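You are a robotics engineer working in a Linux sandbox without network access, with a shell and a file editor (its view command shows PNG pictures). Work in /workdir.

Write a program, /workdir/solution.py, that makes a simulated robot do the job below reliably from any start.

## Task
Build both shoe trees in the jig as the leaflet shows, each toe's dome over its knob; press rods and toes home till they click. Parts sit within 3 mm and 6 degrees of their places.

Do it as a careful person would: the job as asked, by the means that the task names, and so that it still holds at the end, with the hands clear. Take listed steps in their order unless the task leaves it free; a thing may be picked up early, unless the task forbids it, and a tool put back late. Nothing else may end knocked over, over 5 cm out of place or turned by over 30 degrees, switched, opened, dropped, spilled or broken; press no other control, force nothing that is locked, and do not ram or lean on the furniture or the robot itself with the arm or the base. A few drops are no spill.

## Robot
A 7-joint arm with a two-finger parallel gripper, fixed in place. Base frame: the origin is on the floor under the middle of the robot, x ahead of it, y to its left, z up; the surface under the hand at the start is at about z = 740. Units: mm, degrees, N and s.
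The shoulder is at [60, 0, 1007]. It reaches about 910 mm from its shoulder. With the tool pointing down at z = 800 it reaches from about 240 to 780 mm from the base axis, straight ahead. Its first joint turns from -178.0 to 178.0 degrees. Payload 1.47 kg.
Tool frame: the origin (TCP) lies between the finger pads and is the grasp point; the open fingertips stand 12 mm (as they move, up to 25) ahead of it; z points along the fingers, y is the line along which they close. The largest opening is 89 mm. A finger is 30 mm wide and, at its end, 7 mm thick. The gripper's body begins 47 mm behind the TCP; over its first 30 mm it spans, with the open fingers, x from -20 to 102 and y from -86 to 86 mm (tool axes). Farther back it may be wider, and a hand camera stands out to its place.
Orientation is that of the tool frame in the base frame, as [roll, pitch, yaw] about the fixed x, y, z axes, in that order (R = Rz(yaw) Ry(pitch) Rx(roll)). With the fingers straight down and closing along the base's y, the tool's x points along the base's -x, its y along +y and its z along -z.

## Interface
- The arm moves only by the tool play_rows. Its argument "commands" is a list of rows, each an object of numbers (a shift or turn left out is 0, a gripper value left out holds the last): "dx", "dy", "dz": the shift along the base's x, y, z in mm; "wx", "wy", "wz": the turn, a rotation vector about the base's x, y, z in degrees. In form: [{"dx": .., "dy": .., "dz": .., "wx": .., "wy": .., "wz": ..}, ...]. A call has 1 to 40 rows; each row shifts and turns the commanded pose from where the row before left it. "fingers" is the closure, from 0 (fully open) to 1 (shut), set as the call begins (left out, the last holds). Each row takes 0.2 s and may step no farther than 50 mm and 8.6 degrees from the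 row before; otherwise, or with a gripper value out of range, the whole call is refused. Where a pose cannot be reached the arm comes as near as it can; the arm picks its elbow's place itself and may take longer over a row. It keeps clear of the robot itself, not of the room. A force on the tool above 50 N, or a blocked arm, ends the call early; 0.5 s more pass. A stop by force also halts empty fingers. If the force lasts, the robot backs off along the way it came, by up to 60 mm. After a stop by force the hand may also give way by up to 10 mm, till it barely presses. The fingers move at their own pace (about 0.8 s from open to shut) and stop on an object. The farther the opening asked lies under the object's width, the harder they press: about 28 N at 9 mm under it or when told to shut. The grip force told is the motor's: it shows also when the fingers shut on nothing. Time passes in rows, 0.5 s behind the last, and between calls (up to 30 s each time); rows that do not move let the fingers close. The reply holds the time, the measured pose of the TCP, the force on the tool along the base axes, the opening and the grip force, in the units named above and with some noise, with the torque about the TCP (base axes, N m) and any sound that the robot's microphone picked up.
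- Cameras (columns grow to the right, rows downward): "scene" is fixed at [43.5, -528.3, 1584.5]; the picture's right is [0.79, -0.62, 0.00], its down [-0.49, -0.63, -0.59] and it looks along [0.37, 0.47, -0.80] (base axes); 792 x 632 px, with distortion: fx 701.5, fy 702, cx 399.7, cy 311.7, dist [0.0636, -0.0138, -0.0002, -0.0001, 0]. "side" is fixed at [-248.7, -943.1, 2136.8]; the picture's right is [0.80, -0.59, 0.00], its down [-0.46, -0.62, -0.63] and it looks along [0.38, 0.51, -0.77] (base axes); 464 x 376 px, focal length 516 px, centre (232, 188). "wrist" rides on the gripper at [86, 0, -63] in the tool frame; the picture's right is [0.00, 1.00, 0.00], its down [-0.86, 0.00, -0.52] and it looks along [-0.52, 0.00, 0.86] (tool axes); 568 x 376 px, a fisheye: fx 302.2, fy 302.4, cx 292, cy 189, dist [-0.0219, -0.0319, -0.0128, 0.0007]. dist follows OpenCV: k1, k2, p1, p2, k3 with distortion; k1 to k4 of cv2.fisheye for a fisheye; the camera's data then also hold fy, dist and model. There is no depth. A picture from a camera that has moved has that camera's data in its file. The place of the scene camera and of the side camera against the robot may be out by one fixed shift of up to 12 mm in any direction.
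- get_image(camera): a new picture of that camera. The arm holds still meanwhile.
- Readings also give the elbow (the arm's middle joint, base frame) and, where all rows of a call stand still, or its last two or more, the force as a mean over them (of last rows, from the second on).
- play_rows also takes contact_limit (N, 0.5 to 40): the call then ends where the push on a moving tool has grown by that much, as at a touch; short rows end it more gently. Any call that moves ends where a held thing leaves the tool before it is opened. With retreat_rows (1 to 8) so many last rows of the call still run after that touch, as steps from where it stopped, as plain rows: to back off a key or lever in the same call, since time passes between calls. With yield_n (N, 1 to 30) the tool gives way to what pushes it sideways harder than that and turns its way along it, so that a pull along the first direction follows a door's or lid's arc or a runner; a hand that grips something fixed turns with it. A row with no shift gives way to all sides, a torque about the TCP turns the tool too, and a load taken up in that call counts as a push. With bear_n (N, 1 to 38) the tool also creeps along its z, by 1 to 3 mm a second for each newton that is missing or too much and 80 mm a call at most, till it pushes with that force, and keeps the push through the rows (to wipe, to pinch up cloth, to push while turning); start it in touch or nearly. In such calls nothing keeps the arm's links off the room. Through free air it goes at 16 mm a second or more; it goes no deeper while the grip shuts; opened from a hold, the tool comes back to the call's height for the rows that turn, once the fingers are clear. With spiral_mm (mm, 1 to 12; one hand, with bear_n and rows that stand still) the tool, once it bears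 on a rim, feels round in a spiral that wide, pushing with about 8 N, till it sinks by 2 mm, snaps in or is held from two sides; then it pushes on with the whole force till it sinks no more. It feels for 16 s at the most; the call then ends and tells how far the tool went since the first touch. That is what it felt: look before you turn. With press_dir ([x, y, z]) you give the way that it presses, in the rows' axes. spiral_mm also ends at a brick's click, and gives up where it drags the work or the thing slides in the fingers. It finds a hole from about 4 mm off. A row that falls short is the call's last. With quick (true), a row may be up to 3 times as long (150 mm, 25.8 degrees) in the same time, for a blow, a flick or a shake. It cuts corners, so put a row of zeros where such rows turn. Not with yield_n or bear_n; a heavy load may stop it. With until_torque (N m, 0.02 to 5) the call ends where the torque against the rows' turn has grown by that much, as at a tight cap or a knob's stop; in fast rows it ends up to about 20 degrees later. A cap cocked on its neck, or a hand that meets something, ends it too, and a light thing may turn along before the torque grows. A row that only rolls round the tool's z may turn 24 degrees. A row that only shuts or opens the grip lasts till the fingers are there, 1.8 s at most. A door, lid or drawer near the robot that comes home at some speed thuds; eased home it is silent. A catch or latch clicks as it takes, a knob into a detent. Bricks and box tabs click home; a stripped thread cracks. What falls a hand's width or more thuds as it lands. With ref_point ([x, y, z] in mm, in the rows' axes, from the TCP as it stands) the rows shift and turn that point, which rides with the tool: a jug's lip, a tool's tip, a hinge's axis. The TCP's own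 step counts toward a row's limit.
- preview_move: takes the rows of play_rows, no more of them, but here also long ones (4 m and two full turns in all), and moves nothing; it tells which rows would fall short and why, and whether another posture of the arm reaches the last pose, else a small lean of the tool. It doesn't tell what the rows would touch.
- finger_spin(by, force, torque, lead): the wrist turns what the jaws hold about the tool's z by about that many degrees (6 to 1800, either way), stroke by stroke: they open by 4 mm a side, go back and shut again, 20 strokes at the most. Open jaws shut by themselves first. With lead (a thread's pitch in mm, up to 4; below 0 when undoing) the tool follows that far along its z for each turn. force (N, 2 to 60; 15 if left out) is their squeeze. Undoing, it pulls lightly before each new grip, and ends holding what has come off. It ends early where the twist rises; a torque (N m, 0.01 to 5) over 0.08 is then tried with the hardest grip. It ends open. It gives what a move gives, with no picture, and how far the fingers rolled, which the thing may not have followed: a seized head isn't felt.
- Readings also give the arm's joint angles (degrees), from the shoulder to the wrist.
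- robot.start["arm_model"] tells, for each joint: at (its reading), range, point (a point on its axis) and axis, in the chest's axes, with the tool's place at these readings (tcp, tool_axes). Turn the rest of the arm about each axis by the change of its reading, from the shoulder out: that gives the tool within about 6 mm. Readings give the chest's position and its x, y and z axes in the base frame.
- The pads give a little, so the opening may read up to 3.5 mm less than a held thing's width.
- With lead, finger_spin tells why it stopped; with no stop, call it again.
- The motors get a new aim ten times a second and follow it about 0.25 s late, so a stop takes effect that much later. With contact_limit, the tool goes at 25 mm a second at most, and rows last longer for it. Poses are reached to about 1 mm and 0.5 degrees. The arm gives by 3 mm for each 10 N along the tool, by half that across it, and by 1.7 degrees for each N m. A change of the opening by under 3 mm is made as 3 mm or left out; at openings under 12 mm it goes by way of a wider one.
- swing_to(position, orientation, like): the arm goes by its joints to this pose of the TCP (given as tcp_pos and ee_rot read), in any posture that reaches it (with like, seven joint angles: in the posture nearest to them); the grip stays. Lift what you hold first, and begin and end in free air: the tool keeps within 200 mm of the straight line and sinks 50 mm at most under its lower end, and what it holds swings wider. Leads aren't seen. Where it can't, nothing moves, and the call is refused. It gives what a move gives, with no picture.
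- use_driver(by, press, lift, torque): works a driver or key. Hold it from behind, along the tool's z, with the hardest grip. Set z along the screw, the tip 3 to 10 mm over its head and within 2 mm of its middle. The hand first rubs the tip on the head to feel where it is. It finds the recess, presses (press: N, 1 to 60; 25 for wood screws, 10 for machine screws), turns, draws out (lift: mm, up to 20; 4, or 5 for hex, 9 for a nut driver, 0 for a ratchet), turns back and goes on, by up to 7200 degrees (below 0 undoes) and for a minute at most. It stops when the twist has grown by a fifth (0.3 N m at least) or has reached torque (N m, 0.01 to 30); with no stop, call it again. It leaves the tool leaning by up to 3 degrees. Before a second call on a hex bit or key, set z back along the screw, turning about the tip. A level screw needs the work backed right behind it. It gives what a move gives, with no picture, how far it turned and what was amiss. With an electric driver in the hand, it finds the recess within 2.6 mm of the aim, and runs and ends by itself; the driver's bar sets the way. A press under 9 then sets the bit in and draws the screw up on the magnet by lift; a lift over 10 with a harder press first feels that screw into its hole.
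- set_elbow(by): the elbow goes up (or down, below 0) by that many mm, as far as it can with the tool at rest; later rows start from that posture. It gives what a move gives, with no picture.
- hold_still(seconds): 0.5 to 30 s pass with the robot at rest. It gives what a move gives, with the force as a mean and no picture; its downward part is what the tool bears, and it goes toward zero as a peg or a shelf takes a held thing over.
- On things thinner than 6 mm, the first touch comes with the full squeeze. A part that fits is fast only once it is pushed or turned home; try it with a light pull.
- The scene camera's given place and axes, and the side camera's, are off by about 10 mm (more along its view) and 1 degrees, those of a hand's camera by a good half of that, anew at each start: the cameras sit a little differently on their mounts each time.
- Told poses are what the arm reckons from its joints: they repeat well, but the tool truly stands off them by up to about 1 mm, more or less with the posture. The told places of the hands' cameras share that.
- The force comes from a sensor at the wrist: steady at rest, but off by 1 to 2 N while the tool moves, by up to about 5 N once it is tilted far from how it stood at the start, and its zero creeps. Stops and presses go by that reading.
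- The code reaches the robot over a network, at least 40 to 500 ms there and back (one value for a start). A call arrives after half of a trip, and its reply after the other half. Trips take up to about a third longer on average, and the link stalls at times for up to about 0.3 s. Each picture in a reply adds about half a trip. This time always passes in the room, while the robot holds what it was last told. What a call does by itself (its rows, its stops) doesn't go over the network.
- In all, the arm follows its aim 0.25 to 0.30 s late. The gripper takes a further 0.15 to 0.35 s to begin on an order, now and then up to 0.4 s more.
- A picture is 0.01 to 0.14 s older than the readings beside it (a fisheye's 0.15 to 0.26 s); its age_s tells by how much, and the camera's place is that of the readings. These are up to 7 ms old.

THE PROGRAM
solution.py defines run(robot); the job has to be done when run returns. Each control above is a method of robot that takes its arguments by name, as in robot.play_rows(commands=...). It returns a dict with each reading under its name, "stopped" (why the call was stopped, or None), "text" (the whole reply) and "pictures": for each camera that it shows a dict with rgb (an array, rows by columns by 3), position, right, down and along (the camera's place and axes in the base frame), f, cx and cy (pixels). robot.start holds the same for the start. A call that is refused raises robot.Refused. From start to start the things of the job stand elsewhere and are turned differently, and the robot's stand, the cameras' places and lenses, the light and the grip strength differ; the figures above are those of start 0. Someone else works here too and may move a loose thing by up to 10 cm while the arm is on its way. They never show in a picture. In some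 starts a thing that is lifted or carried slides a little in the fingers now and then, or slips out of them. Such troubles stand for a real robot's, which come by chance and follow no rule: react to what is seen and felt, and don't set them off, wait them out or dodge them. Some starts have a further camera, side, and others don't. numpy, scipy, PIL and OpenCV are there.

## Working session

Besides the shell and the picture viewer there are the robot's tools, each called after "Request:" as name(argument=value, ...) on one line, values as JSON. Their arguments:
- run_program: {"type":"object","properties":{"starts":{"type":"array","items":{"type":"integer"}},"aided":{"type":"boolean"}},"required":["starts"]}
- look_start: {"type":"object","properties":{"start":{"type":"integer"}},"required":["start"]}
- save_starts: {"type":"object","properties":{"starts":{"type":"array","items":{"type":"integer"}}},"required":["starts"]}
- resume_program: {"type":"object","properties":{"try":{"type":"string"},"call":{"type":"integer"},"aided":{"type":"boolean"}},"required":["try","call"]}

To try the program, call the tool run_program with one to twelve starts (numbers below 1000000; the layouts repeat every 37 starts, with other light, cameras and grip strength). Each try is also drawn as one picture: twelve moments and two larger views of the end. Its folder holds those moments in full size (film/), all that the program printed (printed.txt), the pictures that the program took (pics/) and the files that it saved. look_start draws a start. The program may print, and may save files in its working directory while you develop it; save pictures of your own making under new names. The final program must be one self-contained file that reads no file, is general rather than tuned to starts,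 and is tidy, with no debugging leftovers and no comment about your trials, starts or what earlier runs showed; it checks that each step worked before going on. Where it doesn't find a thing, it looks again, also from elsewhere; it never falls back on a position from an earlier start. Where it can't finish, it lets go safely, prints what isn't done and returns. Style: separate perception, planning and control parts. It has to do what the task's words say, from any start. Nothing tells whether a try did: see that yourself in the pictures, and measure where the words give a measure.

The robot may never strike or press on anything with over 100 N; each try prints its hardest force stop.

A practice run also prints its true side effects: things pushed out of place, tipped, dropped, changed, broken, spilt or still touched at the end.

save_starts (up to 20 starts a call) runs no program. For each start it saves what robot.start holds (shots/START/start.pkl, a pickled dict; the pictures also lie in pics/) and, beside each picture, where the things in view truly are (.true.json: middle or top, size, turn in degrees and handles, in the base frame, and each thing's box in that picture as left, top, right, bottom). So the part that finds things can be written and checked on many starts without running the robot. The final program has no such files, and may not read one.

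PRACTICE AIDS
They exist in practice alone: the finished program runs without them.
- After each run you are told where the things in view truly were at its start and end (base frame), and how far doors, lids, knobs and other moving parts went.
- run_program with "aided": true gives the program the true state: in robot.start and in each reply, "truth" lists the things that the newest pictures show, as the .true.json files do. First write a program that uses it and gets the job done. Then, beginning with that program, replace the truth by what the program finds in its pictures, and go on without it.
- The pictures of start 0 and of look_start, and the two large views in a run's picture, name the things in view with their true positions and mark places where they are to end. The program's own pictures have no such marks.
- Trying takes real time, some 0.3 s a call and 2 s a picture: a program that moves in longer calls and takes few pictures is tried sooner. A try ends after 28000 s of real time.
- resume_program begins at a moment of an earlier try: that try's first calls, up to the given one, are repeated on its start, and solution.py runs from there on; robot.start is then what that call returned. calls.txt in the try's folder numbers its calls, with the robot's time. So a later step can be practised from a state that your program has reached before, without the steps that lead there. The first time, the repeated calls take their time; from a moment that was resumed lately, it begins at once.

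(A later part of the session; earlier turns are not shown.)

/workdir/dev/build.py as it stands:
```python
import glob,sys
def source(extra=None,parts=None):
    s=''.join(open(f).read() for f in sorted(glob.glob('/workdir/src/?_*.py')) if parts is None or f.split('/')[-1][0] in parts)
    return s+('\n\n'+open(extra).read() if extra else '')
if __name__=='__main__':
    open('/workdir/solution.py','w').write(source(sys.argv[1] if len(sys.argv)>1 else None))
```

```bash
cd /workdir; cat src/d_plan.py
```

```text
# ======================================================================================
# Planning
# ======================================================================================

class ArmModel:
    """The arm's kinematics, for many postures at once, with the elbow kept on top."""

    def __init__(self, start):
        model = start['arm_model']
        chest = frame(np.array(start['chest axes']).T, start['chest position'])
        self.zero = np.array(model['at'])
        self.points = apply(chest, model['point'])
        self.axes = unit(np.array(model['axis']) @ chest[:3, :3].T)
        self.crosses = np.cross(np.eye(3), self.axes[:, None])
        self.tool = chest @ frame(Rotation.from_matrix(np.array(model['tool_axes']).T).as_matrix(), model['tcp'])
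        self.shoulder = self.points[0]
        # Well inside the joints' ranges, short of the mast at the stand's back left, and of a stretched elbow.
        self.low, self.high = (np.array(model['range']) + (12, -12)).T
        self.high[0] = 100.0
        self.low[3], self.high[3] = 36.0, 168.0
        self.low[4], self.high[4] = -125.0, 125.0

    def forward(self, joints):
        """The tool's poses, and a point on and the direction of each joint's axis."""
        angles = np.radians(np.atleast_2d(joints) - self.zero)[..., None, None]
        turns = np.eye(3) + np.sin(angles) * self.crosses + (1 - np.cos(angles)) * (self.crosses @ self.crosses)
        link = np.tile(np.eye(4), (len(angles), 1, 1))
        points, axes = np.empty((2, len(angles), 7, 3))
        for k in range(7):
            points[:, k], axes[:, k] = link[:, :3, :3] @ self.points[k] + link[:, :3, 3], link[:, :3, :3] @ self.axes[k]
            link[:, :3, :3] = link[:, :3, :3] @ turns[:, k]
            link[:, :3, 3] = points[:, k] - link[:, :3, :3] @ self.points[k]
        return link @ self.tool, points, axes

    def slopes(self, joints):
        """The tool's poses, and how it shifts (in units of 300 mm) and turns with each joint."""
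        poses, points, axes = self.forward(joints)
        return poses, np.concatenate([np.cross(axes, poses[:, None, :3, 3] - points) / 300, axes], 2)

    def wander(self, way):
        """How the third joint takes the elbow aside in each step of a way; the robot moves its joints the least."""
        idle, steps = np.linalg.svd(self.slopes(way[1:])[1])[0][..., 6], np.diff(way, axis=0)
        return steps[:, 2] - idle[:, 2] * (idle * steps).sum(1)

    def solve_near(self, poses, near):
        """Joint angles for the poses, next to the given ones; not a number where there are none."""
        joints, found = np.array(near, float), np.full((len(poses), 7), np.nan)
        joints[:, 2] = 0.0
        wrists = poses[:, :3, 3] - 247 * poses[:, :3, 2] - self.shoulder
        open_ = np.flatnonzero((np.linalg.norm(wrists, axis=1) < 725) & ~np.isnan(joints[:, 0]))
        for _ in range(25):
            if not len(open_):
                break
            reached, slopes = self.slopes(joints[open_])
            twist = Rotation.from_matrix(poses[open_, :3, :3] @ reached[:, :3, :3].swapaxes(1, 2)).as_rotvec()
            error = np.c_[(poses[open_] - reached)[:, :3, 3] / 300, twist]
            there = np.abs(error).max(1) < 5e-4
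            found[open_[there]] = joints[open_[there]]
            slopes[:, 2] = 0
            damped = slopes.swapaxes(1, 2) @ slopes + 1e-4 * np.eye(6)
            steps = (slopes @ np.linalg.solve(damped, error[..., None]))[..., 0]
            joints[open_] += np.degrees(steps) / np.maximum(1.0, 2 * np.abs(steps).max(1, keepdims=True))
            joints[:, 3] = np.maximum(joints[:, 3], self.low[3] - 5)
            open_ = open_[~there]
        found[:, 6] = wrap(found[:, 6])
        found[np.any((found < self.low) | (found > self.high), axis=1)] = np.nan
        return found

    def solve(self, poses):
        """Joint angles for the poses; not a number where they are out of reach."""
        bearings = heading((poses[:, :3, 3] - 247 * poses[:, :3, 2] - self.shoulder).T)
        found = np.full((len(poses), 7), np.nan)
        for twist, bend in ((0, 60), (0, -30)):
            open_ = np.isnan(found[:, 0])
            near = np.tile([0.0, 20, 0, 110, twist, bend, 0], (open_.sum(), 1))
            near[:, 0] = bearings[open_]
            rest = self.forward(near)[0][:, :3, :3].swapaxes(1, 2) @ poses[open_, :3, :3]
            near[:, 6] = np.degrees(np.arctan2(rest[:, 1, 0] - rest[:, 0, 1], rest[:, 0, 0] + rest[:, 1, 1]))
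            found[open_] = self.solve_near(poses[open_], near)
        return found

    def forearm(self, joints):
        """The centres of balls of 48 mm radius that fill the arm from elbow to wrist; both bulge to one side."""
        _, points, axes = self.forward(joints)
        elbow, wrist, hinge, along, across = points[:, 3], points[:, 4], axes[:, 3], axes[:, 4], axes[:, 5]
        centres = [wrist - back * along for back in range(0, 271, 45)]
        centres += [wrist - back * along - out * across
                    for back, out in ((0, 35), (0, 66), (45, 66), (90, 52), (130, 25))]
        centres += [wrist - 265 * along - 60 * hinge, elbow - 80 * hinge, elbow, points[:, 6] - 97 * axes[:, 6]]
        return np.stack(centres, 1)

    @staticmethod
    def strain(joints):
        """A cost for postures near the mast, a joint's end, a stretched elbow or a straight wrist."""
        _, _, _, elbow, twist, bend, roll = np.abs(joints).T
        excess = ((joints[:, 0] - 92) / 8, (roll - 120) / 30, (55 - elbow) / 15, (elbow - 152) / 15,
                  (20 - bend) / 8, (twist - 80) / 30)
        return np.maximum(excess, 0).sum(0)


def finger_balls(opening):
    """Balls (x, y, z, radius) in the tool frame that fill the fingers."""
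    tip, inner = fingertip(opening), opening / 2
    balls = []
    for side in (-1, 1):
        balls += [(x, side * (inner + 3.5), tip - 2.0, 2.0) for x in (-13.5, 13.5)]
        balls += [(x, side * (inner + 3.5), tip - z, 3.5) for x in (-12, -4, 4, 12) for z in (3.5, 12)]
        balls += [(x, side * (inner + 6.5), tip - z, 6.5) for x in (-9, 0, 9) for z in (22, 32)]
    return np.array(balls)


def body_balls(opening):
    """Likewise for the fingers' links, the gripper's body, the camera and the wrist."""
    tip, inner = fingertip(opening), opening / 2
    balls = [(0, 0, -135, 45), (0, 0, -175, 48), (0, 0, -215, 46), (0, 0, -260, 50), (88, 0, -68, 21), (60, 0, -98, 14)]
    for side in (-1, 1):
        balls += [(x, side * (inner + 11), tip - 45, 9) for x in (-7, 7)]
        balls += [(0, side * (inner + 28), tip - 60, 13), (0, side * (inner / 2 + 40), -80, 14)]
        balls += [(0, side * 50, -165, 14), (0, side * 9, -67, 20), (0, side * 28, -67, 20), (0, side * 22, -100, 30)]
        balls += [(-50, side * 12, z, 19) for z in (-88, -120)]
    return np.array(balls, float)


def hand_balls(opening):
    return np.vstack([finger_balls(opening), body_balls(opening)])


def balls_of(shape, pose):
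    """Balls that fill a shape at a pose."""
    low, high = shape.points.min(0), shape.points.max(0)
    radius = min(9.0, (high - low).min() / 2)
    lines = [np.linspace(a + radius, b - radius, int((b - a - radius) / 14) + 1) for a, b in zip(low, high)]
    centres = np.array(list(itertools.product(*lines)))
    return np.c_[apply(pose, centres), np.full(len(centres), radius)]


class Obstacles:
    """The boxes of things, which the hand and what it holds keep clear of."""

    def __init__(self, things):
        self.boxes = [(pose, half[thing.shape.round:]) for thing in things for pose, half in thing.boxes]

    def gaps(self, centres, radii):
        """For each set of balls, the least room to a box, up to 30 mm."""
        least = np.full(len(centres), 30.0)
        middles = centres.mean(1)
        sizes = (np.linalg.norm(centres - middles[:, None], axis=2) + radii).max(1, initial=0)
        for pose, half in self.boxes:
            near = box_distance(middles, pose, half) < sizes + 30
            least[near] = np.minimum(least[near], (box_distance(centres[near], pose, half) - radii).min(1))
        return least

    def room(self, poses, balls):
        """For each pose of the tool, the room between balls in its frame and the boxes."""
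        return self.gaps(balls[:, :3] @ poses[:, :3, :3].swapaxes(1, 2) + poses[:, None, :3, 3], balls[:, 3])

    def forearm_room(self, arm, joints):
        """Likewise for the forearm in each posture, less an allowance for the elbow, which wanders."""
        centres = arm.forearm(joints)
        return np.minimum(self.gaps(centres, 48.0 + 14), centres[..., 2].min(1) - 48 - 14 - TABLE_Z)


def lowest(poses, balls):
    """For each pose of the tool, the height of the lowest point of balls in its frame."""
    return (poses[:, 2, :3] @ balls[:, :3].T - balls[:, 3]).min(1) + poses[:, 2, 3]


def box_distance(points, pose, half):
    """How far points lie outside a box; with only two half sizes, outside a cylinder."""
    local = np.abs((points - pose[:3, 3]) @ pose[:3, :3])
    excess = (local if len(half) == 3 else np.stack([np.hypot(local[..., 0], local[..., 1]), local[..., 2]], -1)) - half
    return np.linalg.norm(np.maximum(excess, 0), axis=-1) + np.minimum(excess.max(-1), 0)


ROOM = 22.0                    # the hand passes things at this distance


class Router:
    """Finds ways through free air."""

    def __init__(self, arm):
        self.arm = arm

    def raised(self, joints, height):
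        """A posture with the tool turned alike but lifted to a height, drawn in or out as far as reach demands."""
        pose = self.arm.forward(joints)[0][0]
        if pose[2, 3] >= height:
            return joints
        inward = unit((self.arm.shoulder - pose[:3, 3]) * (1, 1, 0))
        poses = np.array([moved(pose, (height - pose[2, 3]) * Z + pull * inward)
                          for pull in (0, 20, 45, 80, 130, -40, -90)])
        found = self.arm.solve_near(poses, [joints] * len(poses))
        found = found[np.abs(found[:, 6] - joints[6]) < 90]
        return found[0] if len(found) else joints

    def skimming(self, start, goal, obstacles, balls, point, height):
        """Postures that take a point of the tool's frame straight across the table, as low as things allow."""
        shares = np.linspace(0, 1, 81)[:, None]
        postures = start + shares * (goal - start)
        poses = self.arm.forward(postures)[0]
        path = poses[:, :3, :3] @ point + poses[:, :3, 3]
        poses[:, :3, 3] += (path[0] + shares * (path[-1] - path[0])) * (1, 1, 0) - path
        levels = TABLE_Z + height + 1 - lowest(poses, balls)
        for _ in range(60):
            levels += 6 * (obstacles.room(poses + np.multiply.outer(levels, shift(z=1) - np.eye(4)), balls) < ROOM + 5)
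        levels[[0, -1]] = np.maximum(levels[[0, -1]], path[[0, -1], 2])
        levels = np.minimum(np.maximum.accumulate(levels), np.maximum.accumulate(levels[::-1])[::-1])
        levels = (levels - 2 * max(distance(path[0, :2], path[-1, :2]), 100) * np.abs(shares - shares.T)).max(1)
        order = np.r_[[0] * 20, range(len(poses)), [-1] * 20]
        poses = poses[order]
        poses[:, 2, 3] += np.pad(levels, 20, 'linear_ramp', end_values=path[[0, -1], 2])
        return self.arm.solve_near(poses, postures[order])

    def is_clear(self, way, obstacles, balls, height):
        """Whether a way has room all along, and this height over the table; near its ends, no less than at them."""
        poses = self.arm.forward(way)[0]
        for room in ((lowest(poses, balls) - TABLE_Z) * ROOM / height, obstacles.room(poses, balls),
                     obstacles.forearm_room(self.arm, way) + 10):
            needed = [room[end] - 2 + np.linalg.norm(poses[:, :3, 3] - poses[end, :3, 3], axis=1) / 10
                      for end in (0, -1)]
            if room[-1] < 0 or np.any(room < np.minimum(ROOM, np.minimum(*needed))):
                return False
        return True

    def route(self, start, goal, obstacles, balls, carried=None):
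        """Postures along the lowest clear way from one posture to another; None if there is none.

        A carried thing, given by its centre in the tool frame, goes straight and low, so that it cannot fall far.
        """
        over_table = 88 if carried is None else 55
        if not self.is_clear(goal[None], obstacles, balls, over_table):
            return None
        if carried is not None:
            way = self.skimming(start, goal, obstacles, balls, carried, over_table)
            if np.all(np.abs(np.diff(way, axis=0)) < 8) and self.is_clear(way, obstacles, balls, over_table):
                return way
        heights = (750, 820, 850, 880, 915, 955, 1000, 1050, 1110, 1190, 1280)
        leaving, arriving = ({height: self.raised(end, height) for height in heights} for end in (start, goal))
        overhead = np.array([(start[0] + goal[0]) / 2, -5, 0, 95, 0, 85, (start[6] + goal[6]) / 2])
        pairs = sorted(itertools.product(heights, heights), key=lambda pair: sum(pair) + 0.3 * max(pair))
        tried = set()
        for detour, (first, last) in itertools.product(([], [overhead]), pairs):
            stations = np.array([start, leaving[first], *detour, arriving[last], goal])
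            if stations.tobytes() not in tried:
                tried.add(stations.tobytes())
                way = np.vstack([np.linspace(a, b, 2 + int(np.abs(a - b).max() / 1.5))
                                 for a, b in zip(stations, stations[1:])])
                if self.is_clear(way, obstacles, balls, over_table):
                    return way
        return None

    def legs(self, way, aside, obstacles, balls):
        """The tool's poses along a way, split in open places before the elbow, so far aside now, wanders too far."""
        poses, breaks = self.arm.forward(way[1:])[0], []
        room = np.minimum(obstacles.room(poses, balls), lowest(poses, balls) - TABLE_Z)
        for k, change in enumerate(self.arm.wander(way)[:-1]):
            aside += change
            if abs(aside) > 16 and room[k] > ROOM - 4:
                breaks.append(k + 1)
                aside = 0
        return np.split(poses, breaks)


def tool_down(yaw, lean=0.0):
    """The tool pointing down with its camera towards the yaw, and leaning its fingers that way by so much."""
    return turn(Z, yaw) @ turn(Y, -lean) @ turn(X, 180)


def looking_at(target, yaw, lean, range_):
    """The tool's pose that has a point in the middle of the hand camera's picture."""
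    tool = tool_down(yaw, lean)
    return moved(tool, target - apply(tool @ MOUNT, (0, 0, range_)))


# ---- Grips, and how to get a thing from one pose to another with them ----------------

BACK_OFF = 75.0                # the hand comes and goes along its fingers, from this far back
REGRASP_COST = 3.0
LAST_RESORT = 50.0             # the cost of a move after which no way on is foreseen


@dataclass
class Grip:
    pose: np.ndarray           # the tool in the thing's frame
    width: float               # of the thing between the pads
< truncated lines 288-375 >
... spin) for flip in (0, 180) for spin in range(0, 360, 15)])


@dataclass
class Transfer:
    """The next move for a thing: the tool's pose that takes it, the grip, and whether that grip can build it in."""
    tool: np.ndarray
    grip: Grip
    final: bool
    cost: float


@dataclass
class Drag:
    """A pull along the table: the tool's pose to begin in, and the fingers' opening.

    The fingertips rake the thing along from behind, or else press on its top. Where they are to follow a wall,
    they first feel for it with a sidestep, about half way along which it stands.
    """
    tool: np.ndarray
    opening: float
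    pull: np.ndarray
    raking: bool
    sidestep: np.ndarray = field(default_factory=lambda: np.zeros(3))


def shoves(rod, wall, half):
    """The ways to push a rod that lies along a box end-on, till it is past the box."""
    offset, axis = rod.centre - wall[:3, 3], rod.pose[:3, 2]
    k, gap = np.abs(axis @ wall[:3, :3]).argmax(), box_distance(rod.centre, wall, half)
    along = wall[:3, k]
    if len(half) == 3 and abs(axis @ along) > 0.97 and abs(offset @ along) < half[k] and gap < 15:
        out = unit((offset - (offset @ along) * along) * (1, 1, 0))
        for ahead, facing, lean in itertools.product((along, -along), (along, -along), (10, 20, 30, 40, 48)):
            tip = rod.centre - (ROD_LENGTH / 2 + 22) * ahead + (17 - gap) * out + (lean / 9 - 2) * Z
            tool = moved(turn(np.cross(Z, out), lean) @ tool_down(heading(facing)), tip) @ shift(z=-fingertip(0))
            yield Drag(tool, 0, (half[k] + ROD_LENGTH / 2 + 10 - offset @ ahead) * ahead, True, -15 * out)


def rakes(thing, pull):
    """The ways to rake a thing along: the fingertips stand just behind it, and lower than its top."""
    back, opening = -unit(pull), 0 if thing.shape.round else 24
    faces, balls = ConvexHull(np.vstack(thing.solids)).equations, hand_balls(opening)
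    level = max(thing.level + 1.5, thing.top_over(thing.centre)[2] - (50 if thing.shape.round else 16))
    for along, lean in itertools.product((0, -25, 25) if thing.shape is ROD else (0,), (0, 20, 35, 50, 60)):
        point = np.r_[(thing.centre + along * thing.pose[:3, 2])[:2], level]
        tool = moved(tool_down(heading(back), lean), point) @ shift(14, 0, -fingertip(opening))
        for gap in np.arange(6, 120, 1.5):
            outside = (apply(moved(tool, gap * back), balls[:, :3]) @ faces[:, :3].T + faces[:, 3]).max(1)
            if (outside - balls[:, 3]).min() > 3:
                yield Drag(moved(tool, gap * back), opening, pull - 6 * back, True)
                break


def presses(thing, pull):
    """The ways to take a thing along by pressing on its top, too far back to tip it; none if it would roll."""
    back, axis = -unit(pull), thing.pose[:3, 2]
    if thing.shape.round and abs(axis[2]) < 0.7 and abs(back @ axis) < 0.5:
        return
    behind_middle = min(1.3 * (thing.centre[2] - thing.level), 0.5 * ((thing.solids[0] - thing.centre) @ back).max())
    stances = (0, 0), (0, 14), (20, 14), (35, 14), (50, 14), (60, 14)
    for along in (0, -25, 25, -45, 45) if thing.shape is ROD else (0,):
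        point = thing.top_over(thing.centre + along * axis + behind_middle * back)
        for yaw, (lean, aside) in itertools.product(range(0, 360, 15), stances):
            tool = moved(tool_down(heading(back) + yaw, lean), point) @ shift(aside, 0, -fingertip(0))
            yield Drag(tool, 0, pull, False)


def repeats(pull, earlier):
    """How many of the earlier pulls went the same way."""
    return sum(angle_between(pull, other) < 30 for other in earlier)


class Planner:
    """Chooses grips, and places to put a thing down for a new grip, among the things as they stand."""

    def __init__(self, arm, obstacles, table, failed):
        """The last are poses of the tool that have not worked out, and are to be avoided."""
        self.arm, self.obstacles, self.table, self.failed = arm, obstacles, table, failed

    def tool_costs(self, tools, width, opening, rise):
        """What it costs to take or leave a thing with the tool at each pose; infinite where it cannot be done."""
        costs = np.full(len(tools), np.inf)
        fingers, body = np.vstack([finger_balls(width), finger_balls(opening)]), body_balls(opening)
        left = np.flatnonzero((tools[:, 2, 2] < 0.1) & (lowest(tools, fingers) > TABLE_Z + 0.9)
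                              & (lowest(tools, body) > TABLE_Z + 8))
        joints = self.arm.solve(tools[left])
        backed, lifted = tools[left] @ shift(z=-BACK_OFF), shift(z=rise) @ tools[left]
        postures = np.array([joints, self.arm.solve_near(backed, joints), self.arm.solve_near(lifted, joints)])
        reached = np.all(np.abs(postures - joints) < 45, axis=(0, 2))
        left, postures = left[reached], postures[:, reached]
        strain = np.max([self.arm.strain(joints) for joints in postures], axis=0)
        room = np.min([self.obstacles.forearm_room(self.arm, joints) for joints in postures], axis=0)
        for way in ([tools[left] @ shift(z=-back) for back in np.linspace(0, BACK_OFF, 4)]
                    + [shift(z=up) @ tools[left] for up in (rise / 2, rise)]):
            room = np.minimum.reduce([room, self.obstacles.room(way, fingers), self.obstacles.room(way, body) - 3])
        tightness = np.interp(np.minimum(room, lowest(tools[left], body) - TABLE_Z - 5), (1, 2, 12), (4, 2, 0))
        costs[left] = np.where(room > 0.9, strain + tightness + (1 + tools[left, 2, 2]), np.inf)
        for tool in self.failed:
            turned_alike = np.abs((tools * tool)[:, :3, 1:3].sum(1)).min(1) > 0.88
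            costs += 3 * (turned_alike & (np.linalg.norm((tools - tool)[:, :3, 3], axis=1) < 25))
        return costs

    def grip_costs(self, poses, grips, rise):
        """The same for a thing at each pose (rows) and each grip (columns)."""
        costs = np.empty((len(poses), len(grips)))
        for size in {(grip.width, grip.opening) for grip in grips}:
            columns = [k for k, grip in enumerate(grips) if (grip.width, grip.opening) == size]
            tools = poses[:, None] @ np.array([grips[k].pose for k in columns])
            costs[:, columns] = self.tool_costs(tools.reshape(-1, 4, 4), *size, rise).reshape(len(poses), -1)
        return costs

    def free_spots(self, shape, near, count=8):
        """Open places on the table within easy reach, each with a cost for the way there and the table's edge."""
        grid = np.mgrid[-700:701:25, -700:701:25].reshape(2, -1).T
        spots = np.c_[grid + self.arm.shoulder[:2], np.full(len(grid), TABLE_Z + 10)]
        reach = np.linalg.norm(grid, axis=1)
        edge = np.array([inside_by(self.table, spot) for spot in spots])
        room = np.min([box_distance(spots, *box) for box in self.obstacles.boxes], axis=0)
        costs = (np.maximum(0, 200 - edge) / 45) ** 2 + np.linalg.norm((spots - near)[:, :2], axis=1) / 200
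        merit = np.minimum(room, 140) - np.abs(reach - 520) / 4 - 15 * costs
        merit[(room < shape.radius + 10) | (edge < shape.radius + 15) | (reach < 330) | (reach > 700)] = -np.inf
        chosen = []
        while len(chosen) < count and np.isfinite(merit.max()):
            chosen.append((spots[merit.argmax()], costs[merit.argmax()]))
            merit[np.linalg.norm(spots - chosen[-1][0], axis=1) < 70] = -np.inf
        return chosen

    def places(self, shape, near, rests, yaw_step):
        """Poses for a thing at the open places, and their costs."""
        ways = [(rest, yaw) for rest in rests for yaw in range(0, shape.turn_range(rest), yaw_step)]
        choices = list(itertools.product(self.free_spots(shape, near), ways))
        return ([shape.resting(rest, *spot[:2], yaw) for (spot, _), (rest, yaw) in choices],
                np.array([cost + shape.steady.get(rest, 10) for (_, cost), (rest, _) in choices]))

    def fitting_costs(self, shape, goal, rise):
        grips = GRIPS[shape]
        costs = self.grip_costs(alike_poses(shape, goal), grips, rise).min(0)
        return np.where([grip.fits for grip in grips], costs, np.inf)

    def stopovers(self, shape, near, fitting):
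        """Poses to put a thing down in, the cost of finishing from each, and that of finishing with each grip."""
        poses, reaching = self.places(shape, near, shape.steady, 20)
        if not poses:
            return poses, reaching, fitting
        alike = np.array([alike_poses(shape, pose) for pose in poses])
        costs = self.grip_costs(alike.reshape(-1, 4, 4), GRIPS[shape], 30).reshape(*alike.shape[:2], -1).min(1)
        own, holding = np.array([grip.cost for grip in GRIPS[shape]]), fitting
        for _ in range(3):
            standing = (costs + own + holding).min(1) + REGRASP_COST + reaching
            holding = np.minimum(fitting, (costs + standing[:, None]).min(0))
        return poses, standing, holding

    def transfer(self, thing, lift, goal, rise):
        """The best way to take up a thing that is to go to the goal; None if there is none."""
        grips, poses = GRIPS[thing.shape], alike_poses(thing.shape, thing.pose)
        taking = self.grip_costs(poses, grips, lift) + [grip.cost for grip in grips]
        fitting = holding = self.fitting_costs(thing.shape, goal, rise)
        if (taking + fitting).min() > taking.min() + REGRASP_COST:
            holding = np.minimum(self.stopovers(thing.shape, thing.centre, fitting)[2], LAST_RESORT)
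        costs = taking + holding
        pose, grip = np.unravel_index(costs.argmin(), costs.shape)
        if np.isinf(costs[pose, grip]):
            return None
        return Transfer(poses[pose] @ grips[grip].pose, grips[grip], holding[grip] == fitting[grip], costs[pose, grip])

    def leaving(self, shape, held, grip, poses, rise):
        """For a thing held at a pose in the tool frame: the cost of leaving it at each pose, and the tool's pose."""
        tools = np.array([alike_poses(shape, pose) for pose in poses]) @ inverse(held)
        costs = self.tool_costs(tools.reshape(-1, 4, 4), grip.width, grip.opening, rise).reshape(len(poses), -1)
        return costs.min(1), tools[np.arange(len(poses)), costs.argmin(1)]

    def setting_down(self, shape, held, grip, poses, costs):
        """The tool's pose that leaves a held thing at the best of the poses, which have their own costs; or None."""
        if not poses:
            return None
        efforts, tools = self.leaving(shape, held, grip, [moved(pose, 4 * Z) for pose in poses], 30)
        costs = efforts + np.minimum(costs, LAST_RESORT)
        return moved(tools[costs.argmin()], -4 * Z) if np.isfinite(costs.min()) else None

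    def stopover(self, shape, held, grip, near, goal, rise):
        """The same where the thing is to be taken on to the goal with a new grip."""
        poses, costs, _ = self.stopovers(shape, near, self.fitting_costs(shape, goal, rise))
        return self.setting_down(shape, held, grip, poses, costs)

    def parking(self, shape, held, grip, near):
        """The same where it only has to be got rid of."""
        poses, costs = self.places(shape, near, shape.rests if shape.round else shape.steady, 30)
        return self.setting_down(shape, held, grip, poses, costs)

    def pressing(self, point, tool):
        """The pose, turned little from the tool's, in which the shut fingertips rest on a point; or None."""
        tools = np.array([moved(tool_down(yaw, lean), point) @ shift(z=-fingertip(0))
                          for yaw in range(0, 360, 15) for lean in (0, 8)])
        costs = self.tool_costs(tools, 0, 0, 20)
        costs += [np.linalg.norm(rotation_between(tool, other)) / 90 for other in tools]
        costs[1::2] += 2
        return tools[costs.argmin()] if np.isfinite(costs.min()) else None

    def has_way(self, thing, pull):
        """Whether a thing can be pulled so without meeting another, or coming near the table's edge."""
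        way = np.array([moved(thing.pose, share * pull) for share in np.linspace(0, 1, 7)])
        room = self.obstacles.room(way, balls_of(thing.shape, np.eye(4)))
        return room.min() >= min(room[0] - 1, 3) and inside_by(self.table, thing.centre + pull) > 70

    def pulls(self, thing, vain):
        """The shifts along the table that bring a thing into the open and into easy reach, the best first."""
        shape, axis = thing.shape, thing.pose[:3, 2]
        yaws = heading(axis) + np.arange(0, 360, 90 if shape.round and abs(axis[2]) < 0.7 else 20)
        pulls = np.array([length * turn(Z, yaw)[:3, 0] for length in (30, 50, 80, 120) for yaw in yaws])
        ends = np.array([moved(thing.pose, pull) for pull in pulls])
        costs = np.array([self.grip_costs(alike_poses(shape, end)[::3], GRIPS[shape], 30).min() for end in ends])
        costs = np.minimum(costs, 12) + np.abs(np.linalg.norm(pulls, axis=1) - 50) / 60
        costs -= self.obstacles.room(ends, balls_of(shape, np.eye(4))) / 10
        costs += [np.maximum(0, distance(thing.centre + pull, self.arm.shoulder) - 720) / 30 for pull in pulls]
        costs += [10 * repeats(pull, vain) for pull in pulls]
        return [pull for pull in pulls[np.argsort(costs)] if self.has_way(thing, pull)]

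    def drag_costs(self, drags):
        """What each of some drags costs, which differ only in the tool's pose."""
        if not drags:
            return []
        tools, opening, pull = np.array([drag.tool for drag in drags]), drags[0].opening, drags[0].pull
        length = np.linalg.norm(pull)
        stations, steps = (drags[0].sidestep / 2 + np.linspace(0 * pull, pull, 3 + int(length / spacing))
                           for spacing in (70, 5))
        costs = 3 * np.mean([self.tool_costs(shift(*at) @ tools, opening, opening, 20) for at in stations], axis=0)
        for k in np.flatnonzero(np.isfinite(costs)):
            room = self.obstacles.room(np.array([moved(tools[k], at) for at in steps]), hand_balls(opening))
            if room.min() < min(room[0] - 0.3, 3):
                costs[k] = np.inf
        return list(costs)

    def dragging(self, thing, vain):
        """The best way to pull a thing into the open, after pulls that were in vain; None if there is none."""
        shoving = [shove for box in self.obstacles.boxes * (thing.shape is ROD) for shove in shoves(thing, *box)
                   if self.has_way(thing, shove.pull) and repeats(shove.pull, vain) < 2]
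        costs = [self.drag_costs([shove])[0] + np.linalg.norm(shove.pull) / 25 for shove in shoving]
        if np.isfinite(min(costs, default=np.inf)):
            return shoving[np.argmin(costs)]
        for pull in self.pulls(thing, vain):
            raking, pressing = list(rakes(thing, pull)), list(presses(thing, pull))
            costs = self.drag_costs(raking) + [cost + 6 for cost in self.drag_costs(pressing)]
            if np.isfinite(min(costs, default=np.inf)):
                return (raking + pressing)[np.argmin(costs)]
        return None
```

```bash
cd /workdir; python3 dev/build.py; cp solution.py /tmp/final_v1.py; wc -l solution.py; awk 'length>120' solution.py; python3 -m pyflakes solution.py 2>&1 | head; grep -n "open(\|pickle\|truth\|import " solution.py
```

```text
2181 solution.py
python3.13: No module named pyflakes
6:import contextlib
7:import functools
8:import itertools
9:from dataclasses import dataclass, field
11:import cv2
12:import numpy as np
13:from scipy.ndimage import gaussian_filter1d
14:from scipy.spatial import ConvexHull
15:from scipy.spatial.transform import Rotation
```

Request:
run_program(starts=[277,278,279,280,281,282,283,284,285,286])

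```text
start 277: the program ran to its end; ended at 1070 s after 543 calls; force stops 0; side effects: none; picture: runs/049_start277/film.png
truly, at the start (base frame, mm): heel block middle [440.0, 439.0, 775.0], turned 154.0 degrees; coil spring middle [651.0, 141.0, 790.0], turned 167.0 degrees; spring ferrule middle [305.0, 238.0, 746.0], turned 92.0 degrees; coil spring middle [690.0, 132.0, 790.0], turned 167.0 degrees; spring ferrule middle [327.0, 165.0, 746.0], turned -117.0 degrees; heel block middle [152.0, 616.0, 775.0], turned -150.0 degrees; coil spring middle [729.0, 123.0, 790.0], turned 167.0 degrees; spring ferrule middle [463.0, 27.0, 746.0], turned 161.0 degrees; coil spring middle [768.0, 114.0, 790.0], turned 167.0 degrees; spring ferrule middle [620.0, -87.0, 746.0], turned -18.0 degrees; brass rod middle [662.0, 188.0, 799.0], turned 167.0 degrees; brass rod middle [701.0, 179.0, 799.0], turned 167.0 degrees; toe block middle [197.0, 427.0, 755.0], turned 67.0 degrees; brass rod middle [740.0, 170.0, 799.0], turned 167.0 degrees; brass rod middle [779.0, 161.0, 799.0], turned 167.0 degrees; toe block middle [318.0, 497.0, 755.0], turned -90.0 degrees
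truly, at the end (base frame, mm): heel block middle [400.0, 294.0, 791.0], turned -45.0 degrees; coil spring middle [416.0, 291.0, 848.0], turned 59.0 degrees; coil spring middle [522.0, 185.0, 848.0], turned -47.0 degrees; heel block middle [505.0, 188.0, 791.0], turned -45.0 degrees; coil spring middle [502.0, 205.0, 848.0], turned -30.0 degrees; coil spring middle [397.0, 310.0, 848.0], turned -91.0 degrees; brass rod middle [502.0, 204.0, 855.0], turned 30.0 degrees; toe block middle [510.0, 193.0, 946.0], turned -45.0 degrees; toe block middle [405.0, 299.0, 946.0], turned -45.0 degrees; shoe tree jig middle [460.0, 247.0, 765.0], turned -45.0 degrees
Trouble with a ferrule: it was not between the fingers.
Both shoe trees are built.

start 278: the program ran to its end; ended at 1011 s after 476 calls; force stops 0; side effects: none; picture: runs/049_start278/film.png
truly, at the start (base frame, mm): heel block middle [289.0, 309.0, 775.0], turned 19.0 degrees; coil spring middle [522.0, 151.0, 790.0], turned 147.0 degrees; spring ferrule middle [792.0, 300.0, 746.0], turned 81.0 degrees; coil spring middle [556.0, 129.0, 790.0], turned 147.0 degrees; spring ferrule middle [592.0, 9.0, 746.0], turned -139.0 degrees; heel block middle [183.0, 414.0, 775.0], turned 161.0 degrees; coil spring middle [589.0, 108.0, 790.0], turned 147.0 degrees; spring ferrule middle [618.0, 415.0, 746.0], turned -143.0 degrees; coil spring middle [623.0, 86.0, 790.0], turned 147.0 degrees; spring ferrule middle [737.0, 44.0, 746.0], turned 140.0 degrees; brass rod middle [548.0, 191.0, 799.0], turned 147.0 degrees; brass rod middle [582.0, 170.0, 799.0], turned 147.0 degrees; toe block middle [351.0, 591.0, 755.0], turned 138.0 degrees; brass rod middle [615.0, 148.0, 799.0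], turned 147.0 degrees; brass rod middle [649.0, 127.0, 799.0], turned 147.0 degrees; toe block middle [187.0, 598.0, 755.0], turned 40.0 degrees
truly, at the end (base frame, mm): heel block middle [470.0, 295.0, 791.0], turned -45.0 degrees; coil spring middle [381.0, 398.0, 848.0], turned 149.0 degrees; coil spring middle [361.0, 417.0, 848.0], turned 32.0 degrees; heel block middle [365.0, 401.0, 791.0], turned -45.0 degrees; coil spring middle [467.0, 311.0, 848.0], turned -33.0 degrees; coil spring middle [487.0, 292.0, 848.0], turned 128.0 degrees; brass rod middle [467.0, 311.0, 855.0], turned 15.0 degrees; brass rod middle [487.0, 291.0, 855.0], turned -165.0 degrees; toe block middle [369.0, 406.0, 946.0], turned -45.0 degrees; brass rod middle [381.0, 397.0, 855.0], turned -61.0 degrees; brass rod middle [361.0, 417.0, 855.0], turned -149.0 degrees; toe block middle [475.0, 299.0, 946.0], turned -45.0 degrees; shoe tree jig middle [424.0, 354.0, 765.0], turned -45.0 degrees; rod holder middle [586.0, 139.0, 760.0], turned -32.0 degrees
Both shoe trees are built.

start 279: the program ran to its end; ended at 975 s after 509 calls; force stops 0; side effects: none; picture: runs/049_start279/film.png
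truly, at the start (base frame, mm): heel block middle [437.0, 555.0, 775.0], turned -135.0 degrees; coil spring middle [635.0, 334.0, 790.0], turned 108.0 degrees; spring ferrule middle [479.0, 108.0, 746.0], turned 4.0 degrees; coil spring middle [647.0, 295.0, 790.0], turned 108.0 degrees; spring ferrule middle [405.0, 216.0, 746.0], turned 55.0 degrees; heel block middle [56.0, 706.0, 775.0], turned 20.0 degrees; coil spring middle [659.0, 257.0, 790.0], turned 108.0 degrees; spring ferrule middle [264.0, 355.0, 746.0], turned 122.0 degrees; coil spring middle [671.0, 219.0, 790.0], turned 108.0 degrees; spring ferrule middle [508.0, 277.0, 746.0], turned -90.0 degrees; brass rod middle [680.0, 348.0, 799.0], turned 108.0 degrees; brass rod middle [692.0, 310.0, 799.0], turned 108.0 degrees; toe block middle [179.0, 409.0, 755.0], turned 61.0 degrees; brass rod middle [704.0, 272.0, 799.0], turned 108.0 degrees; brass rod middle [717.0, 234.0, 799.0], turned 108.0 degrees; toe block middle [264.0, 609.0, 755.0], turned 53.0 degrees
truly, at the end (base frame, mm): heel block middle [435.0, 330.0, 791.0], turned -46.0 degrees; coil spring middle [326.0, 453.0, 848.0], turned 137.0 degrees; coil spring middle [451.0, 326.0, 848.0], turned 121.0 degrees; spring ferrule middle [346.0, 433.0, 877.0], turned -126.0 degrees; heel block middle [330.0, 436.0, 791.0], turned -45.0 degrees; coil spring middle [432.0, 347.0, 848.0], turned -14.0 degrees; spring ferrule middle [432.0, 347.0, 877.0], turned -75.0 degrees; coil spring middle [346.0, 432.0, 848.0], turned 137.0 degrees; brass rod middle [432.0, 346.0, 855.0], turned -14.0 degrees; brass rod middle [451.0, 326.0, 855.0], turned 73.0 degrees; toe block middle [440.0, 335.0, 946.0], turned -45.0 degrees; brass rod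 middle [326.0, 452.0, 855.0], turned 165.0 degrees; brass rod middle [346.0, 432.0, 855.0], turned 90.0 degrees; toe block middle [335.0, 440.0, 946.0], turned -45.0 degrees; shoe tree jig middle [389.0, 389.0, 765.0], turned -45.0 degrees
Trouble with a heel: it was not between the fingers.
Both shoe trees are built.

start 280: the program ran to its end; ended at 907 s after 478 calls; force stops 0; side effects: none; picture: runs/049_start280/film.png
truly, at the start (base frame, mm): heel block middle [203.0, 394.0, 775.0], turned 10.0 degrees; coil spring middle [668.0, 279.0, 790.0], turned 111.0 degrees; spring ferrule middle [418.0, 222.0, 746.0], turned 77.0 degrees; coil spring middle [683.0, 242.0, 790.0], turned 111.0 degrees; spring ferrule middle [505.0, 188.0, 746.0], turned 73.0 degrees; heel block middle [269.0, 609.0, 775.0], turned 62.0 degrees; coil spring middle [697.0, 204.0, 790.0], turned 111.0 degrees; spring ferrule middle [300.0, 332.0, 746.0], turned 20.0 degrees; coil spring middle [712.0, 167.0, 790.0], turned 111.0 degrees; spring ferrule middle [576.0, 12.0, 746.0], turned 157.0 degrees; brass rod middle [713.0, 296.0, 799.0], turned 111.0 degrees; brass rod middle [727.0, 259.0, 799.0], turned 111.0 degrees; toe block middle [122.0, 533.0, 755.0], turned 38.0 degrees; brass rod middle [742.0, 222.0, 799.0], turned 111.0 degrees; brass rod middle [756.0, 185.0, 799.0], turned 111.0 degrees; toe block middle [479.0, 523.0, 755.0], turned 94.0 degrees
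truly, at the end (base frame, mm): heel block middle [470.0, 294.0, 791.0], turned -45.0 degrees; coil spring middle [381.0, 397.0, 848.0], turned 135.0 degrees; spring ferrule middle [467.0, 311.0, 877.0], turned -147.0 degrees; coil spring middle [487.0, 292.0, 848.0], turned -167.0 degrees; spring ferrule middle [487.0, 291.0, 877.0], turned 146.0 degrees; heel block middle [364.0, 400.0, 791.0], turned -45.0 degrees; coil spring middle [467.0, 312.0, 848.0], turned 151.0 degrees; spring ferrule middle [381.0, 398.0, 877.0], turned -99.0 degrees; coil spring middle [361.0, 417.0, 848.0], turned 147.0 degrees; brass rod middle [467.0, 311.0, 855.0], turned 32.0 degrees; brass rod middle [487.0, 291.0, 855.0], turned 121.0 degrees; toe block middle [475.0, 299.0, 946.0], turned -45.0 degrees; brass rod middle [361.0, 417.0, 855.0], turned -165.0 degrees; brass rod middle [381.0, 397.0, 855.0], turned 90.0 degrees; toe block middle [369.0, 405.0, 946.0], turned -45.0 degrees; shoe tree jig middle [424.0, 354.0, 765.0], turned -45.0 degrees
Both shoe trees are built.

start 281: the program ran to its end; ended at 996 s after 513 calls; force stops 0; side effects: none; picture: runs/049_start281/film.png
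truly, at the start (base frame, mm): heel block middle [186.0, 521.0, 775.0], turned 99.0 degrees; coil spring middle [612.0, 249.0, 790.0], turned 113.0 degrees; spring ferrule middle [689.0, 355.0, 746.0], turned -167.0 degrees; coil spring middle [627.0, 213.0, 790.0], turned 113.0 degrees; spring ferrule middle [757.0, 258.0, 746.0], turned -143.0 degrees; heel block middle [238.0, 374.0, 775.0], turned 47.0 degrees; coil spring middle [643.0, 176.0, 790.0], turned 113.0 degrees; spring ferrule middle [414.0, 288.0, 746.0], turned -89.0 degrees; coil spring middle [658.0, 139.0, 790.0], turned 113.0 degrees; spring ferrule middle [354.0, 320.0, 746.0], turned 33.0 degrees; brass rod middle [656.0, 268.0, 799.0], turned 113.0 degrees; brass rod middle [672.0, 231.0, 799.0], turned 113.0 degrees; toe block middle [329.0, 581.0, 755.0], turned -86.0 degrees; brass rod middle [687.0, 194.0, 799.0], turned 113.0 degrees; brass rod middle [702.0, 157.0, 799.0], turned 113.0 degrees; toe block middle [167.0, 771.0, 755.0], turned 66.0 degrees
truly, at the end (base frame, mm): heel block middle [400.0, 435.0, 791.0], turned -46.0 degrees; coil spring middle [417.0, 432.0, 848.0], turned 135.0 degrees; spring ferrule middle [503.0, 345.0, 877.0], turned -16.0 degrees; coil spring middle [397.0, 451.0, 848.0], turned -2.0 degrees; spring ferrule middle [397.0, 452.0, 877.0], turned -8.0 degrees; heel block middle [506.0, 329.0, 791.0], turned -43.0 degrees; coil spring middle [523.0, 326.0, 848.0], turned 135.0 degrees; spring ferrule middle [417.0, 432.0, 877.0], turned -155.0 degrees; coil spring middle [502.0, 346.0, 848.0], turned -13.0 degrees; spring ferrule middle [523.0, 326.0, 877.0], turned 82.0 degrees; brass rod middle [502.0, 346.0, 855.0], turned 151.0 degrees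; brass rod middle [523.0, 327.0, 855.0], turned -73.0 degrees; toe block middle [511.0, 334.0, 946.0], turned -43.0 degrees; brass rod middle [417.0, 432.0, 855.0], turned -105.0 degrees; brass rod middle [397.0, 452.0, 855.0], turned -15.0 degrees; toe block middle [405.0, 440.0, 946.0], turned -45.0 degrees
Trouble with a ferrule: it was not between the fingers.
Both shoe trees are built.

start 282: the program ran to its end; ended at 935 s after 486 calls; force stops 0; side effects: none; picture: runs/049_start282/film.png
truly, at the start (base frame, mm): heel block middle [458.0, 412.0, 775.0], turned -69.0 degrees; coil spring middle [586.0, 56.0, 790.0], turned 131.0 degrees; spring ferrule middle [338.0, 125.0, 746.0], turned 79.0 degrees; coil spring middle [612.0, 26.0, 790.0], turned 131.0 degrees; spring ferrule middle [653.0, 244.0, 746.0], turned 167.0 degrees; heel block middle [177.0, 574.0, 775.0], turned -11.0 degrees; coil spring middle [638.0, -5.0, 790.0], turned 131.0 degrees; spring ferrule middle [370.0, 190.0, 746.0], turned -117.0 degrees; coil spring middle [664.0, -35.0, 790.0], turned 131.0 degrees; spring ferrule middle [612.0, -55.0, 746.0], turned -49.0 degrees; brass rod middle [623.0, 87.0, 799.0], turned 131.0 degrees; brass rod middle [649.0, 57.0, 799.0], turned 131.0 degrees; toe block middle [232.0, 289.0, 755.0], turned 48.0 degrees; brass rod middle [675.0, 26.0, 799.0], turned 131.0 degrees; brass rod middle [701.0, -4.0, 799.0], turned 131.0 degrees; toe block middle [277.0, 409.0, 755.0], turned -148.0 degrees
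truly, at the end (base frame, mm): heel block middle [401.0, 294.0, 791.0], turned -46.0 degrees; coil spring middle [397.0, 310.0, 848.0], turned 0.0 degrees; spring ferrule middle [398.0, 311.0, 877.0], turned 33.0 degrees; coil spring middle [523.0, 185.0, 848.0], turned 133.0 degrees; spring ferrule middle [523.0, 185.0, 877.0], turned -148.0 degrees; heel block middle [506.0, 188.0, 791.0], turned -45.0 degrees; coil spring middle [416.0, 291.0, 848.0], turned 36.0 degrees; spring ferrule middle [503.0, 205.0, 877.0], turned 78.0 degrees; coil spring middle [504.0, 204.0, 848.0], turned -24.0 degrees; brass rod middle [398.0, 311.0, 855.0], turned 28.0 degrees; brass rod middle [417.0, 291.0, 855.0], turned 14.0 degrees; toe block middle [406.0, 299.0, 946.0], turned -46.0 degrees; brass rod middle [503.0, 205.0, 855.0], turned -180.0 degrees; brass rod middle [523.0, 185.0, 855.0], turned 180.0 degrees; toe block middle [511.0, 193.0, 946.0], turned -45.0 degrees; shoe tree jig middle [460.0, 247.0, 765.0], turned -45.0 degrees
Both shoe trees are built.

start 283: the program ran to its end; ended at 1108 s after 625 calls; force stops 0; side effects: none; picture: runs/049_start283/film.png
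truly, at the start (base frame, mm): heel block middle [248.0, 544.0, 775.0], turned 59.0 degrees; coil spring middle [602.0, 264.0, 790.0], turned 144.0 degrees; spring ferrule middle [645.0, 500.0, 746.0], turned -19.0 degrees; coil spring middle [634.0, 240.0, 790.0], turned 144.0 degrees; spring ferrule middle [562.0, 128.0, 746.0], turned 17.0 degrees; heel block middle [336.0, 675.0, 775.0], turned -97.0 degrees; coil spring middle [667.0, 216.0, 790.0], turned 144.0 degrees; spring ferrule middle [633.0, 380.0, 746.0], turned -115.0 degrees; coil spring middle [699.0, 193.0, 790.0], turned 144.0 degrees; spring ferrule middle [503.0, 278.0, 746.0], turned -61.0 degrees; brass rod middle [631.0, 302.0, 799.0], turned 144.0 degrees; brass rod middle [663.0, 279.0, 799.0], turned 144.0 degrees; toe block middle [90.0, 506.0, 755.0], turned -2.0 degrees; brass rod middle [695.0, 255.0, 799.0], turned 144.0 degrees; brass rod middle [727.0, 231.0, 799.0], turned 144.0 degrees; toe block middle [250.0, 789.0, 755.0], turned -49.0 degrees
truly, at the end (base frame, mm): heel block middle [365.0, 471.0, 791.0], turned -46.0 degrees; coil spring middle [362.0, 487.0, 848.0], turned -16.0 degrees; spring ferrule middle [363.0, 487.0, 877.0], turned 44.0 degrees; coil spring middle [468.0, 381.0, 848.0], turned 175.0 degrees; spring ferrule middle [468.0, 381.0, 877.0], turned 65.0 degrees; heel block middle [470.0, 365.0, 791.0], turned -48.0 degrees; coil spring middle [382.0, 467.0, 848.0], turned -126.0 degrees; spring ferrule middle [486.0, 361.0, 877.0], turned 93.0 degrees; coil spring middle [486.0, 361.0, 848.0], turned -168.0 degrees; spring ferrule middle [382.0, 467.0, 877.0], turned -58.0 degrees; brass rod middle [362.0, 487.0, 855.0], turned -39.0 degrees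; brass rod middle [486.0, 361.0, 855.0], turned -17.0 degrees; toe block middle [370.0, 475.0, 946.0], turned -44.0 degrees; brass rod middle [468.0, 382.0, 855.0], turned -78.0 degrees; brass rod middle [382.0, 467.0, 855.0], turned -135.0 degrees; toe block middle [475.0, 370.0, 946.0], turned -47.0 degrees
Trouble with a heel: it slipped in the fingers.
Trouble with a rod: it slipped in the fingers.
Trouble with a ferrule: it slipped in the fingers.
Trouble with a toe: it did not stay between the fingers.
Both shoe trees are built.

start 284: the program ran to its end; ended at 925 s after 515 calls; force stops 0; side effects: none; picture: runs/049_start284/film.png
truly, at the start (base frame, mm): heel block middle [716.0, 220.0, 775.0], turned 113.0 degrees; coil spring middle [599.0, -377.0, 790.0], turned 68.0 degrees; spring ferrule middle [469.0, -533.0, 746.0], turned 126.0 degrees; coil spring middle [584.0, -414.0, 790.0], turned 68.0 degrees; spring ferrule middle [425.0, -384.0, 746.0], turned 165.0 degrees; heel block middle [376.0, -90.0, 775.0], turned 10.0 degrees; coil spring middle [569.0, -451.0, 790.0], turned 68.0 degrees; spring ferrule middle [468.0, -624.0, 746.0], turned -16.0 degrees; coil spring middle [554.0, -488.0, 790.0], turned 68.0 degrees; spring ferrule middle [658.0, -157.0, 746.0], turned -39.0 degrees; brass rod middle [644.0, -395.0, 799.0], turned 68.0 degrees; brass rod middle [629.0, -432.0, 799.0], turned 68.0 degrees; toe block middle [731.0, 70.0, 755.0], turned 130.0 degrees; brass rod middle [614.0, -469.0, 799.0], turned 68.0 degrees; brass rod middle [598.0, -506.0, 799.0], turned 68.0 degrees; toe block middle [391.0, 22.0, 755.0], turned -77.0 degrees
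truly, at the end (base frame, mm): heel block middle [491.0, -124.0, 791.0], turned -92.0 degrees; coil spring middle [501.0, -260.0, 848.0], turned 104.0 degrees; spring ferrule middle [500.0, -139.0, 877.0], turned 169.0 degrees; coil spring middle [499.0, -140.0, 848.0], turned 104.0 degrees; heel block middle [491.0, -274.0, 791.0], turned -90.0 degrees; coil spring middle [500.0, -288.0, 848.0], turned 148.0 degrees; spring ferrule middle [501.0, -112.0, 877.0], turned 101.0 degrees; coil spring middle [500.0, -111.0, 848.0], turned 74.0 degrees; brass rod middle [500.0, -260.0, 855.0], turned 60.0 degrees; brass rod middle [500.0, -288.0, 855.0], turned 150.0 degrees; toe block middle [498.0, -274.0, 946.0], turned -90.0 degrees; brass rod middle [499.0, -139.0, 855.0], turned -167.0 degrees; brass rod middle [500.0, -111.0, 855.0], turned 13.0 degrees; toe block middle [497.0, -125.0, 946.0], turned -92.0 degrees; shoe tree jig middle [500.0, -200.0, 765.0], turned -90.0 degrees
Both shoe trees are built.

start 285: the program ran to its end; ended at 1134 s after 520 calls; force stops 0; side effects: none; picture: runs/049_start285/film.png
truly, at the start (base frame, mm): heel block middle [361.0, 670.0, 775.0], turned 5.0 degrees; coil spring middle [509.0, 252.0, 790.0], turned 171.0 degrees; spring ferrule middle [354.0, 354.0, 746.0], turned 59.0 degrees; coil spring middle [548.0, 246.0, 790.0], turned 171.0 degrees; spring ferrule middle [531.0, 479.0, 746.0], turned -101.0 degrees; heel block middle [141.0, 602.0, 775.0], turned -100.0 degrees; coil spring middle [588.0, 240.0, 790.0], turned 171.0 degrees; spring ferrule middle [388.0, 280.0, 746.0], turned 73.0 degrees; coil spring middle [627.0, 233.0, 790.0], turned 171.0 degrees; spring ferrule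 middle [737.0, 187.0, 746.0], turned 113.0 degrees; brass rod middle [517.0, 300.0, 799.0], turned 171.0 degrees; brass rod middle [556.0, 293.0, 799.0], turned 171.0 degrees; toe block middle [454.0, 601.0, 755.0], turned 136.0 degrees; brass rod middle [596.0, 287.0, 799.0], turned 171.0 degrees; brass rod middle [635.0, 281.0, 799.0], turned 171.0 degrees; toe block middle [225.0, 755.0, 755.0], turned -153.0 degrees
truly, at the end (base frame, mm): heel block middle [329.0, 507.0, 791.0], turned -45.0 degrees; coil spring middle [326.0, 524.0, 848.0], turned 12.0 degrees; spring ferrule middle [432.0, 417.0, 877.0], turned 89.0 degrees; coil spring middle [345.0, 504.0, 848.0], turned 12.0 degrees; spring ferrule middle [452.0, 397.0, 877.0], turned -94.0 degrees; heel block middle [436.0, 401.0, 791.0], turned -45.0 degrees; coil spring middle [432.0, 417.0, 848.0], turned -1.0 degrees; spring ferrule middle [345.0, 503.0, 877.0], turned -51.0 degrees; coil spring middle [452.0, 398.0, 848.0], turned -2.0 degrees; spring ferrule middle [325.0, 523.0, 877.0], turned 94.0 degrees; brass rod middle [432.0, 417.0, 855.0], turned 180.0 degrees; brass rod middle [326.0, 523.0, 855.0], turned -149.0 degrees; toe block middle [334.0, 512.0, 946.0], turned -46.0 degrees; brass rod middle [452.0, 397.0, 855.0], turned 150.0 degrees; brass rod middle [345.0, 503.0, 855.0], turned -150.0 degrees; toe block middle [440.0, 406.0, 946.0], turned -46.0 degrees
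Both shoe trees are built.

start 286: the program ran to its end; ended at 910 s after 484 calls; force stops 0; side effects: none; picture: runs/049_start286/film.png
truly, at the start (base frame, mm): heel block middle [336.0, 280.0, 775.0], turned 173.0 degrees; coil spring middle [635.0, -56.0, 790.0], turned 72.0 degrees; spring ferrule middle [430.0, -185.0, 746.0], turned -178.0 degrees; coil spring middle [623.0, -94.0, 790.0], turned 72.0 degrees; spring ferrule middle [589.0, 77.0, 746.0], turned -6.0 degrees; heel block middle [366.0, 137.0, 775.0], turned 160.0 degrees; coil spring middle [610.0, -132.0, 790.0], turned 72.0 degrees; spring ferrule middle [398.0, -231.0, 746.0], turned 109.0 degrees; coil spring middle [598.0, -170.0, 790.0], turned 72.0 degrees; spring ferrule middle [502.0, -207.0, 746.0], turned 43.0 degrees; brass rod middle [681.0, -71.0, 799.0], turned 72.0 degrees; brass rod middle [668.0, -109.0, 799.0], turned 72.0 degrees; toe block middle [311.0, 426.0, 755.0], turned -95.0 degrees; brass rod middle [656.0, -147.0, 799.0], turned 72.0 degrees; brass rod middle [644.0, -185.0, 799.0], turned 72.0 degrees; toe block middle [533.0, 337.0, 755.0], turned 177.0 degrees
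truly, at the end (base frame, mm): heel block middle [491.0, -25.0, 791.0], turned -91.0 degrees; coil spring middle [499.0, -39.0, 848.0], turned 79.0 degrees; spring ferrule middle [500.0, 112.0, 877.0], turned 29.0 degrees; coil spring middle [501.0, -10.0, 848.0], turned 121.0 degrees; spring ferrule middle [500.0, -39.0, 877.0], turned -84.0 degrees; heel block middle [490.0, 126.0, 791.0], turned -93.0 degrees; coil spring middle [500.0, 140.0, 848.0], turned -60.0 degrees; spring ferrule middle [501.0, 140.0, 877.0], turned -16.0 degrees; spring ferrule middle [501.0, -11.0, 877.0], turned 41.0 degrees; brass rod middle [500.0, -39.0, 855.0], turned -62.0 degrees; brass rod middle [501.0, -11.0, 855.0], turned -76.0 degrees; toe block middle [497.0, 126.0, 946.0], turned -91.0 degrees; brass rod middle [499.0, 112.0, 855.0], turned -122.0 degrees; brass rod middle [500.0, 140.0, 855.0], turned 104.0 degrees; toe block middle [498.0, -25.0, 946.0], turned -91.0 degrees; shoe tree jig middle [500.0, 50.0, 765.0], turned -90.0 degrees
Both shoe trees are built.
```

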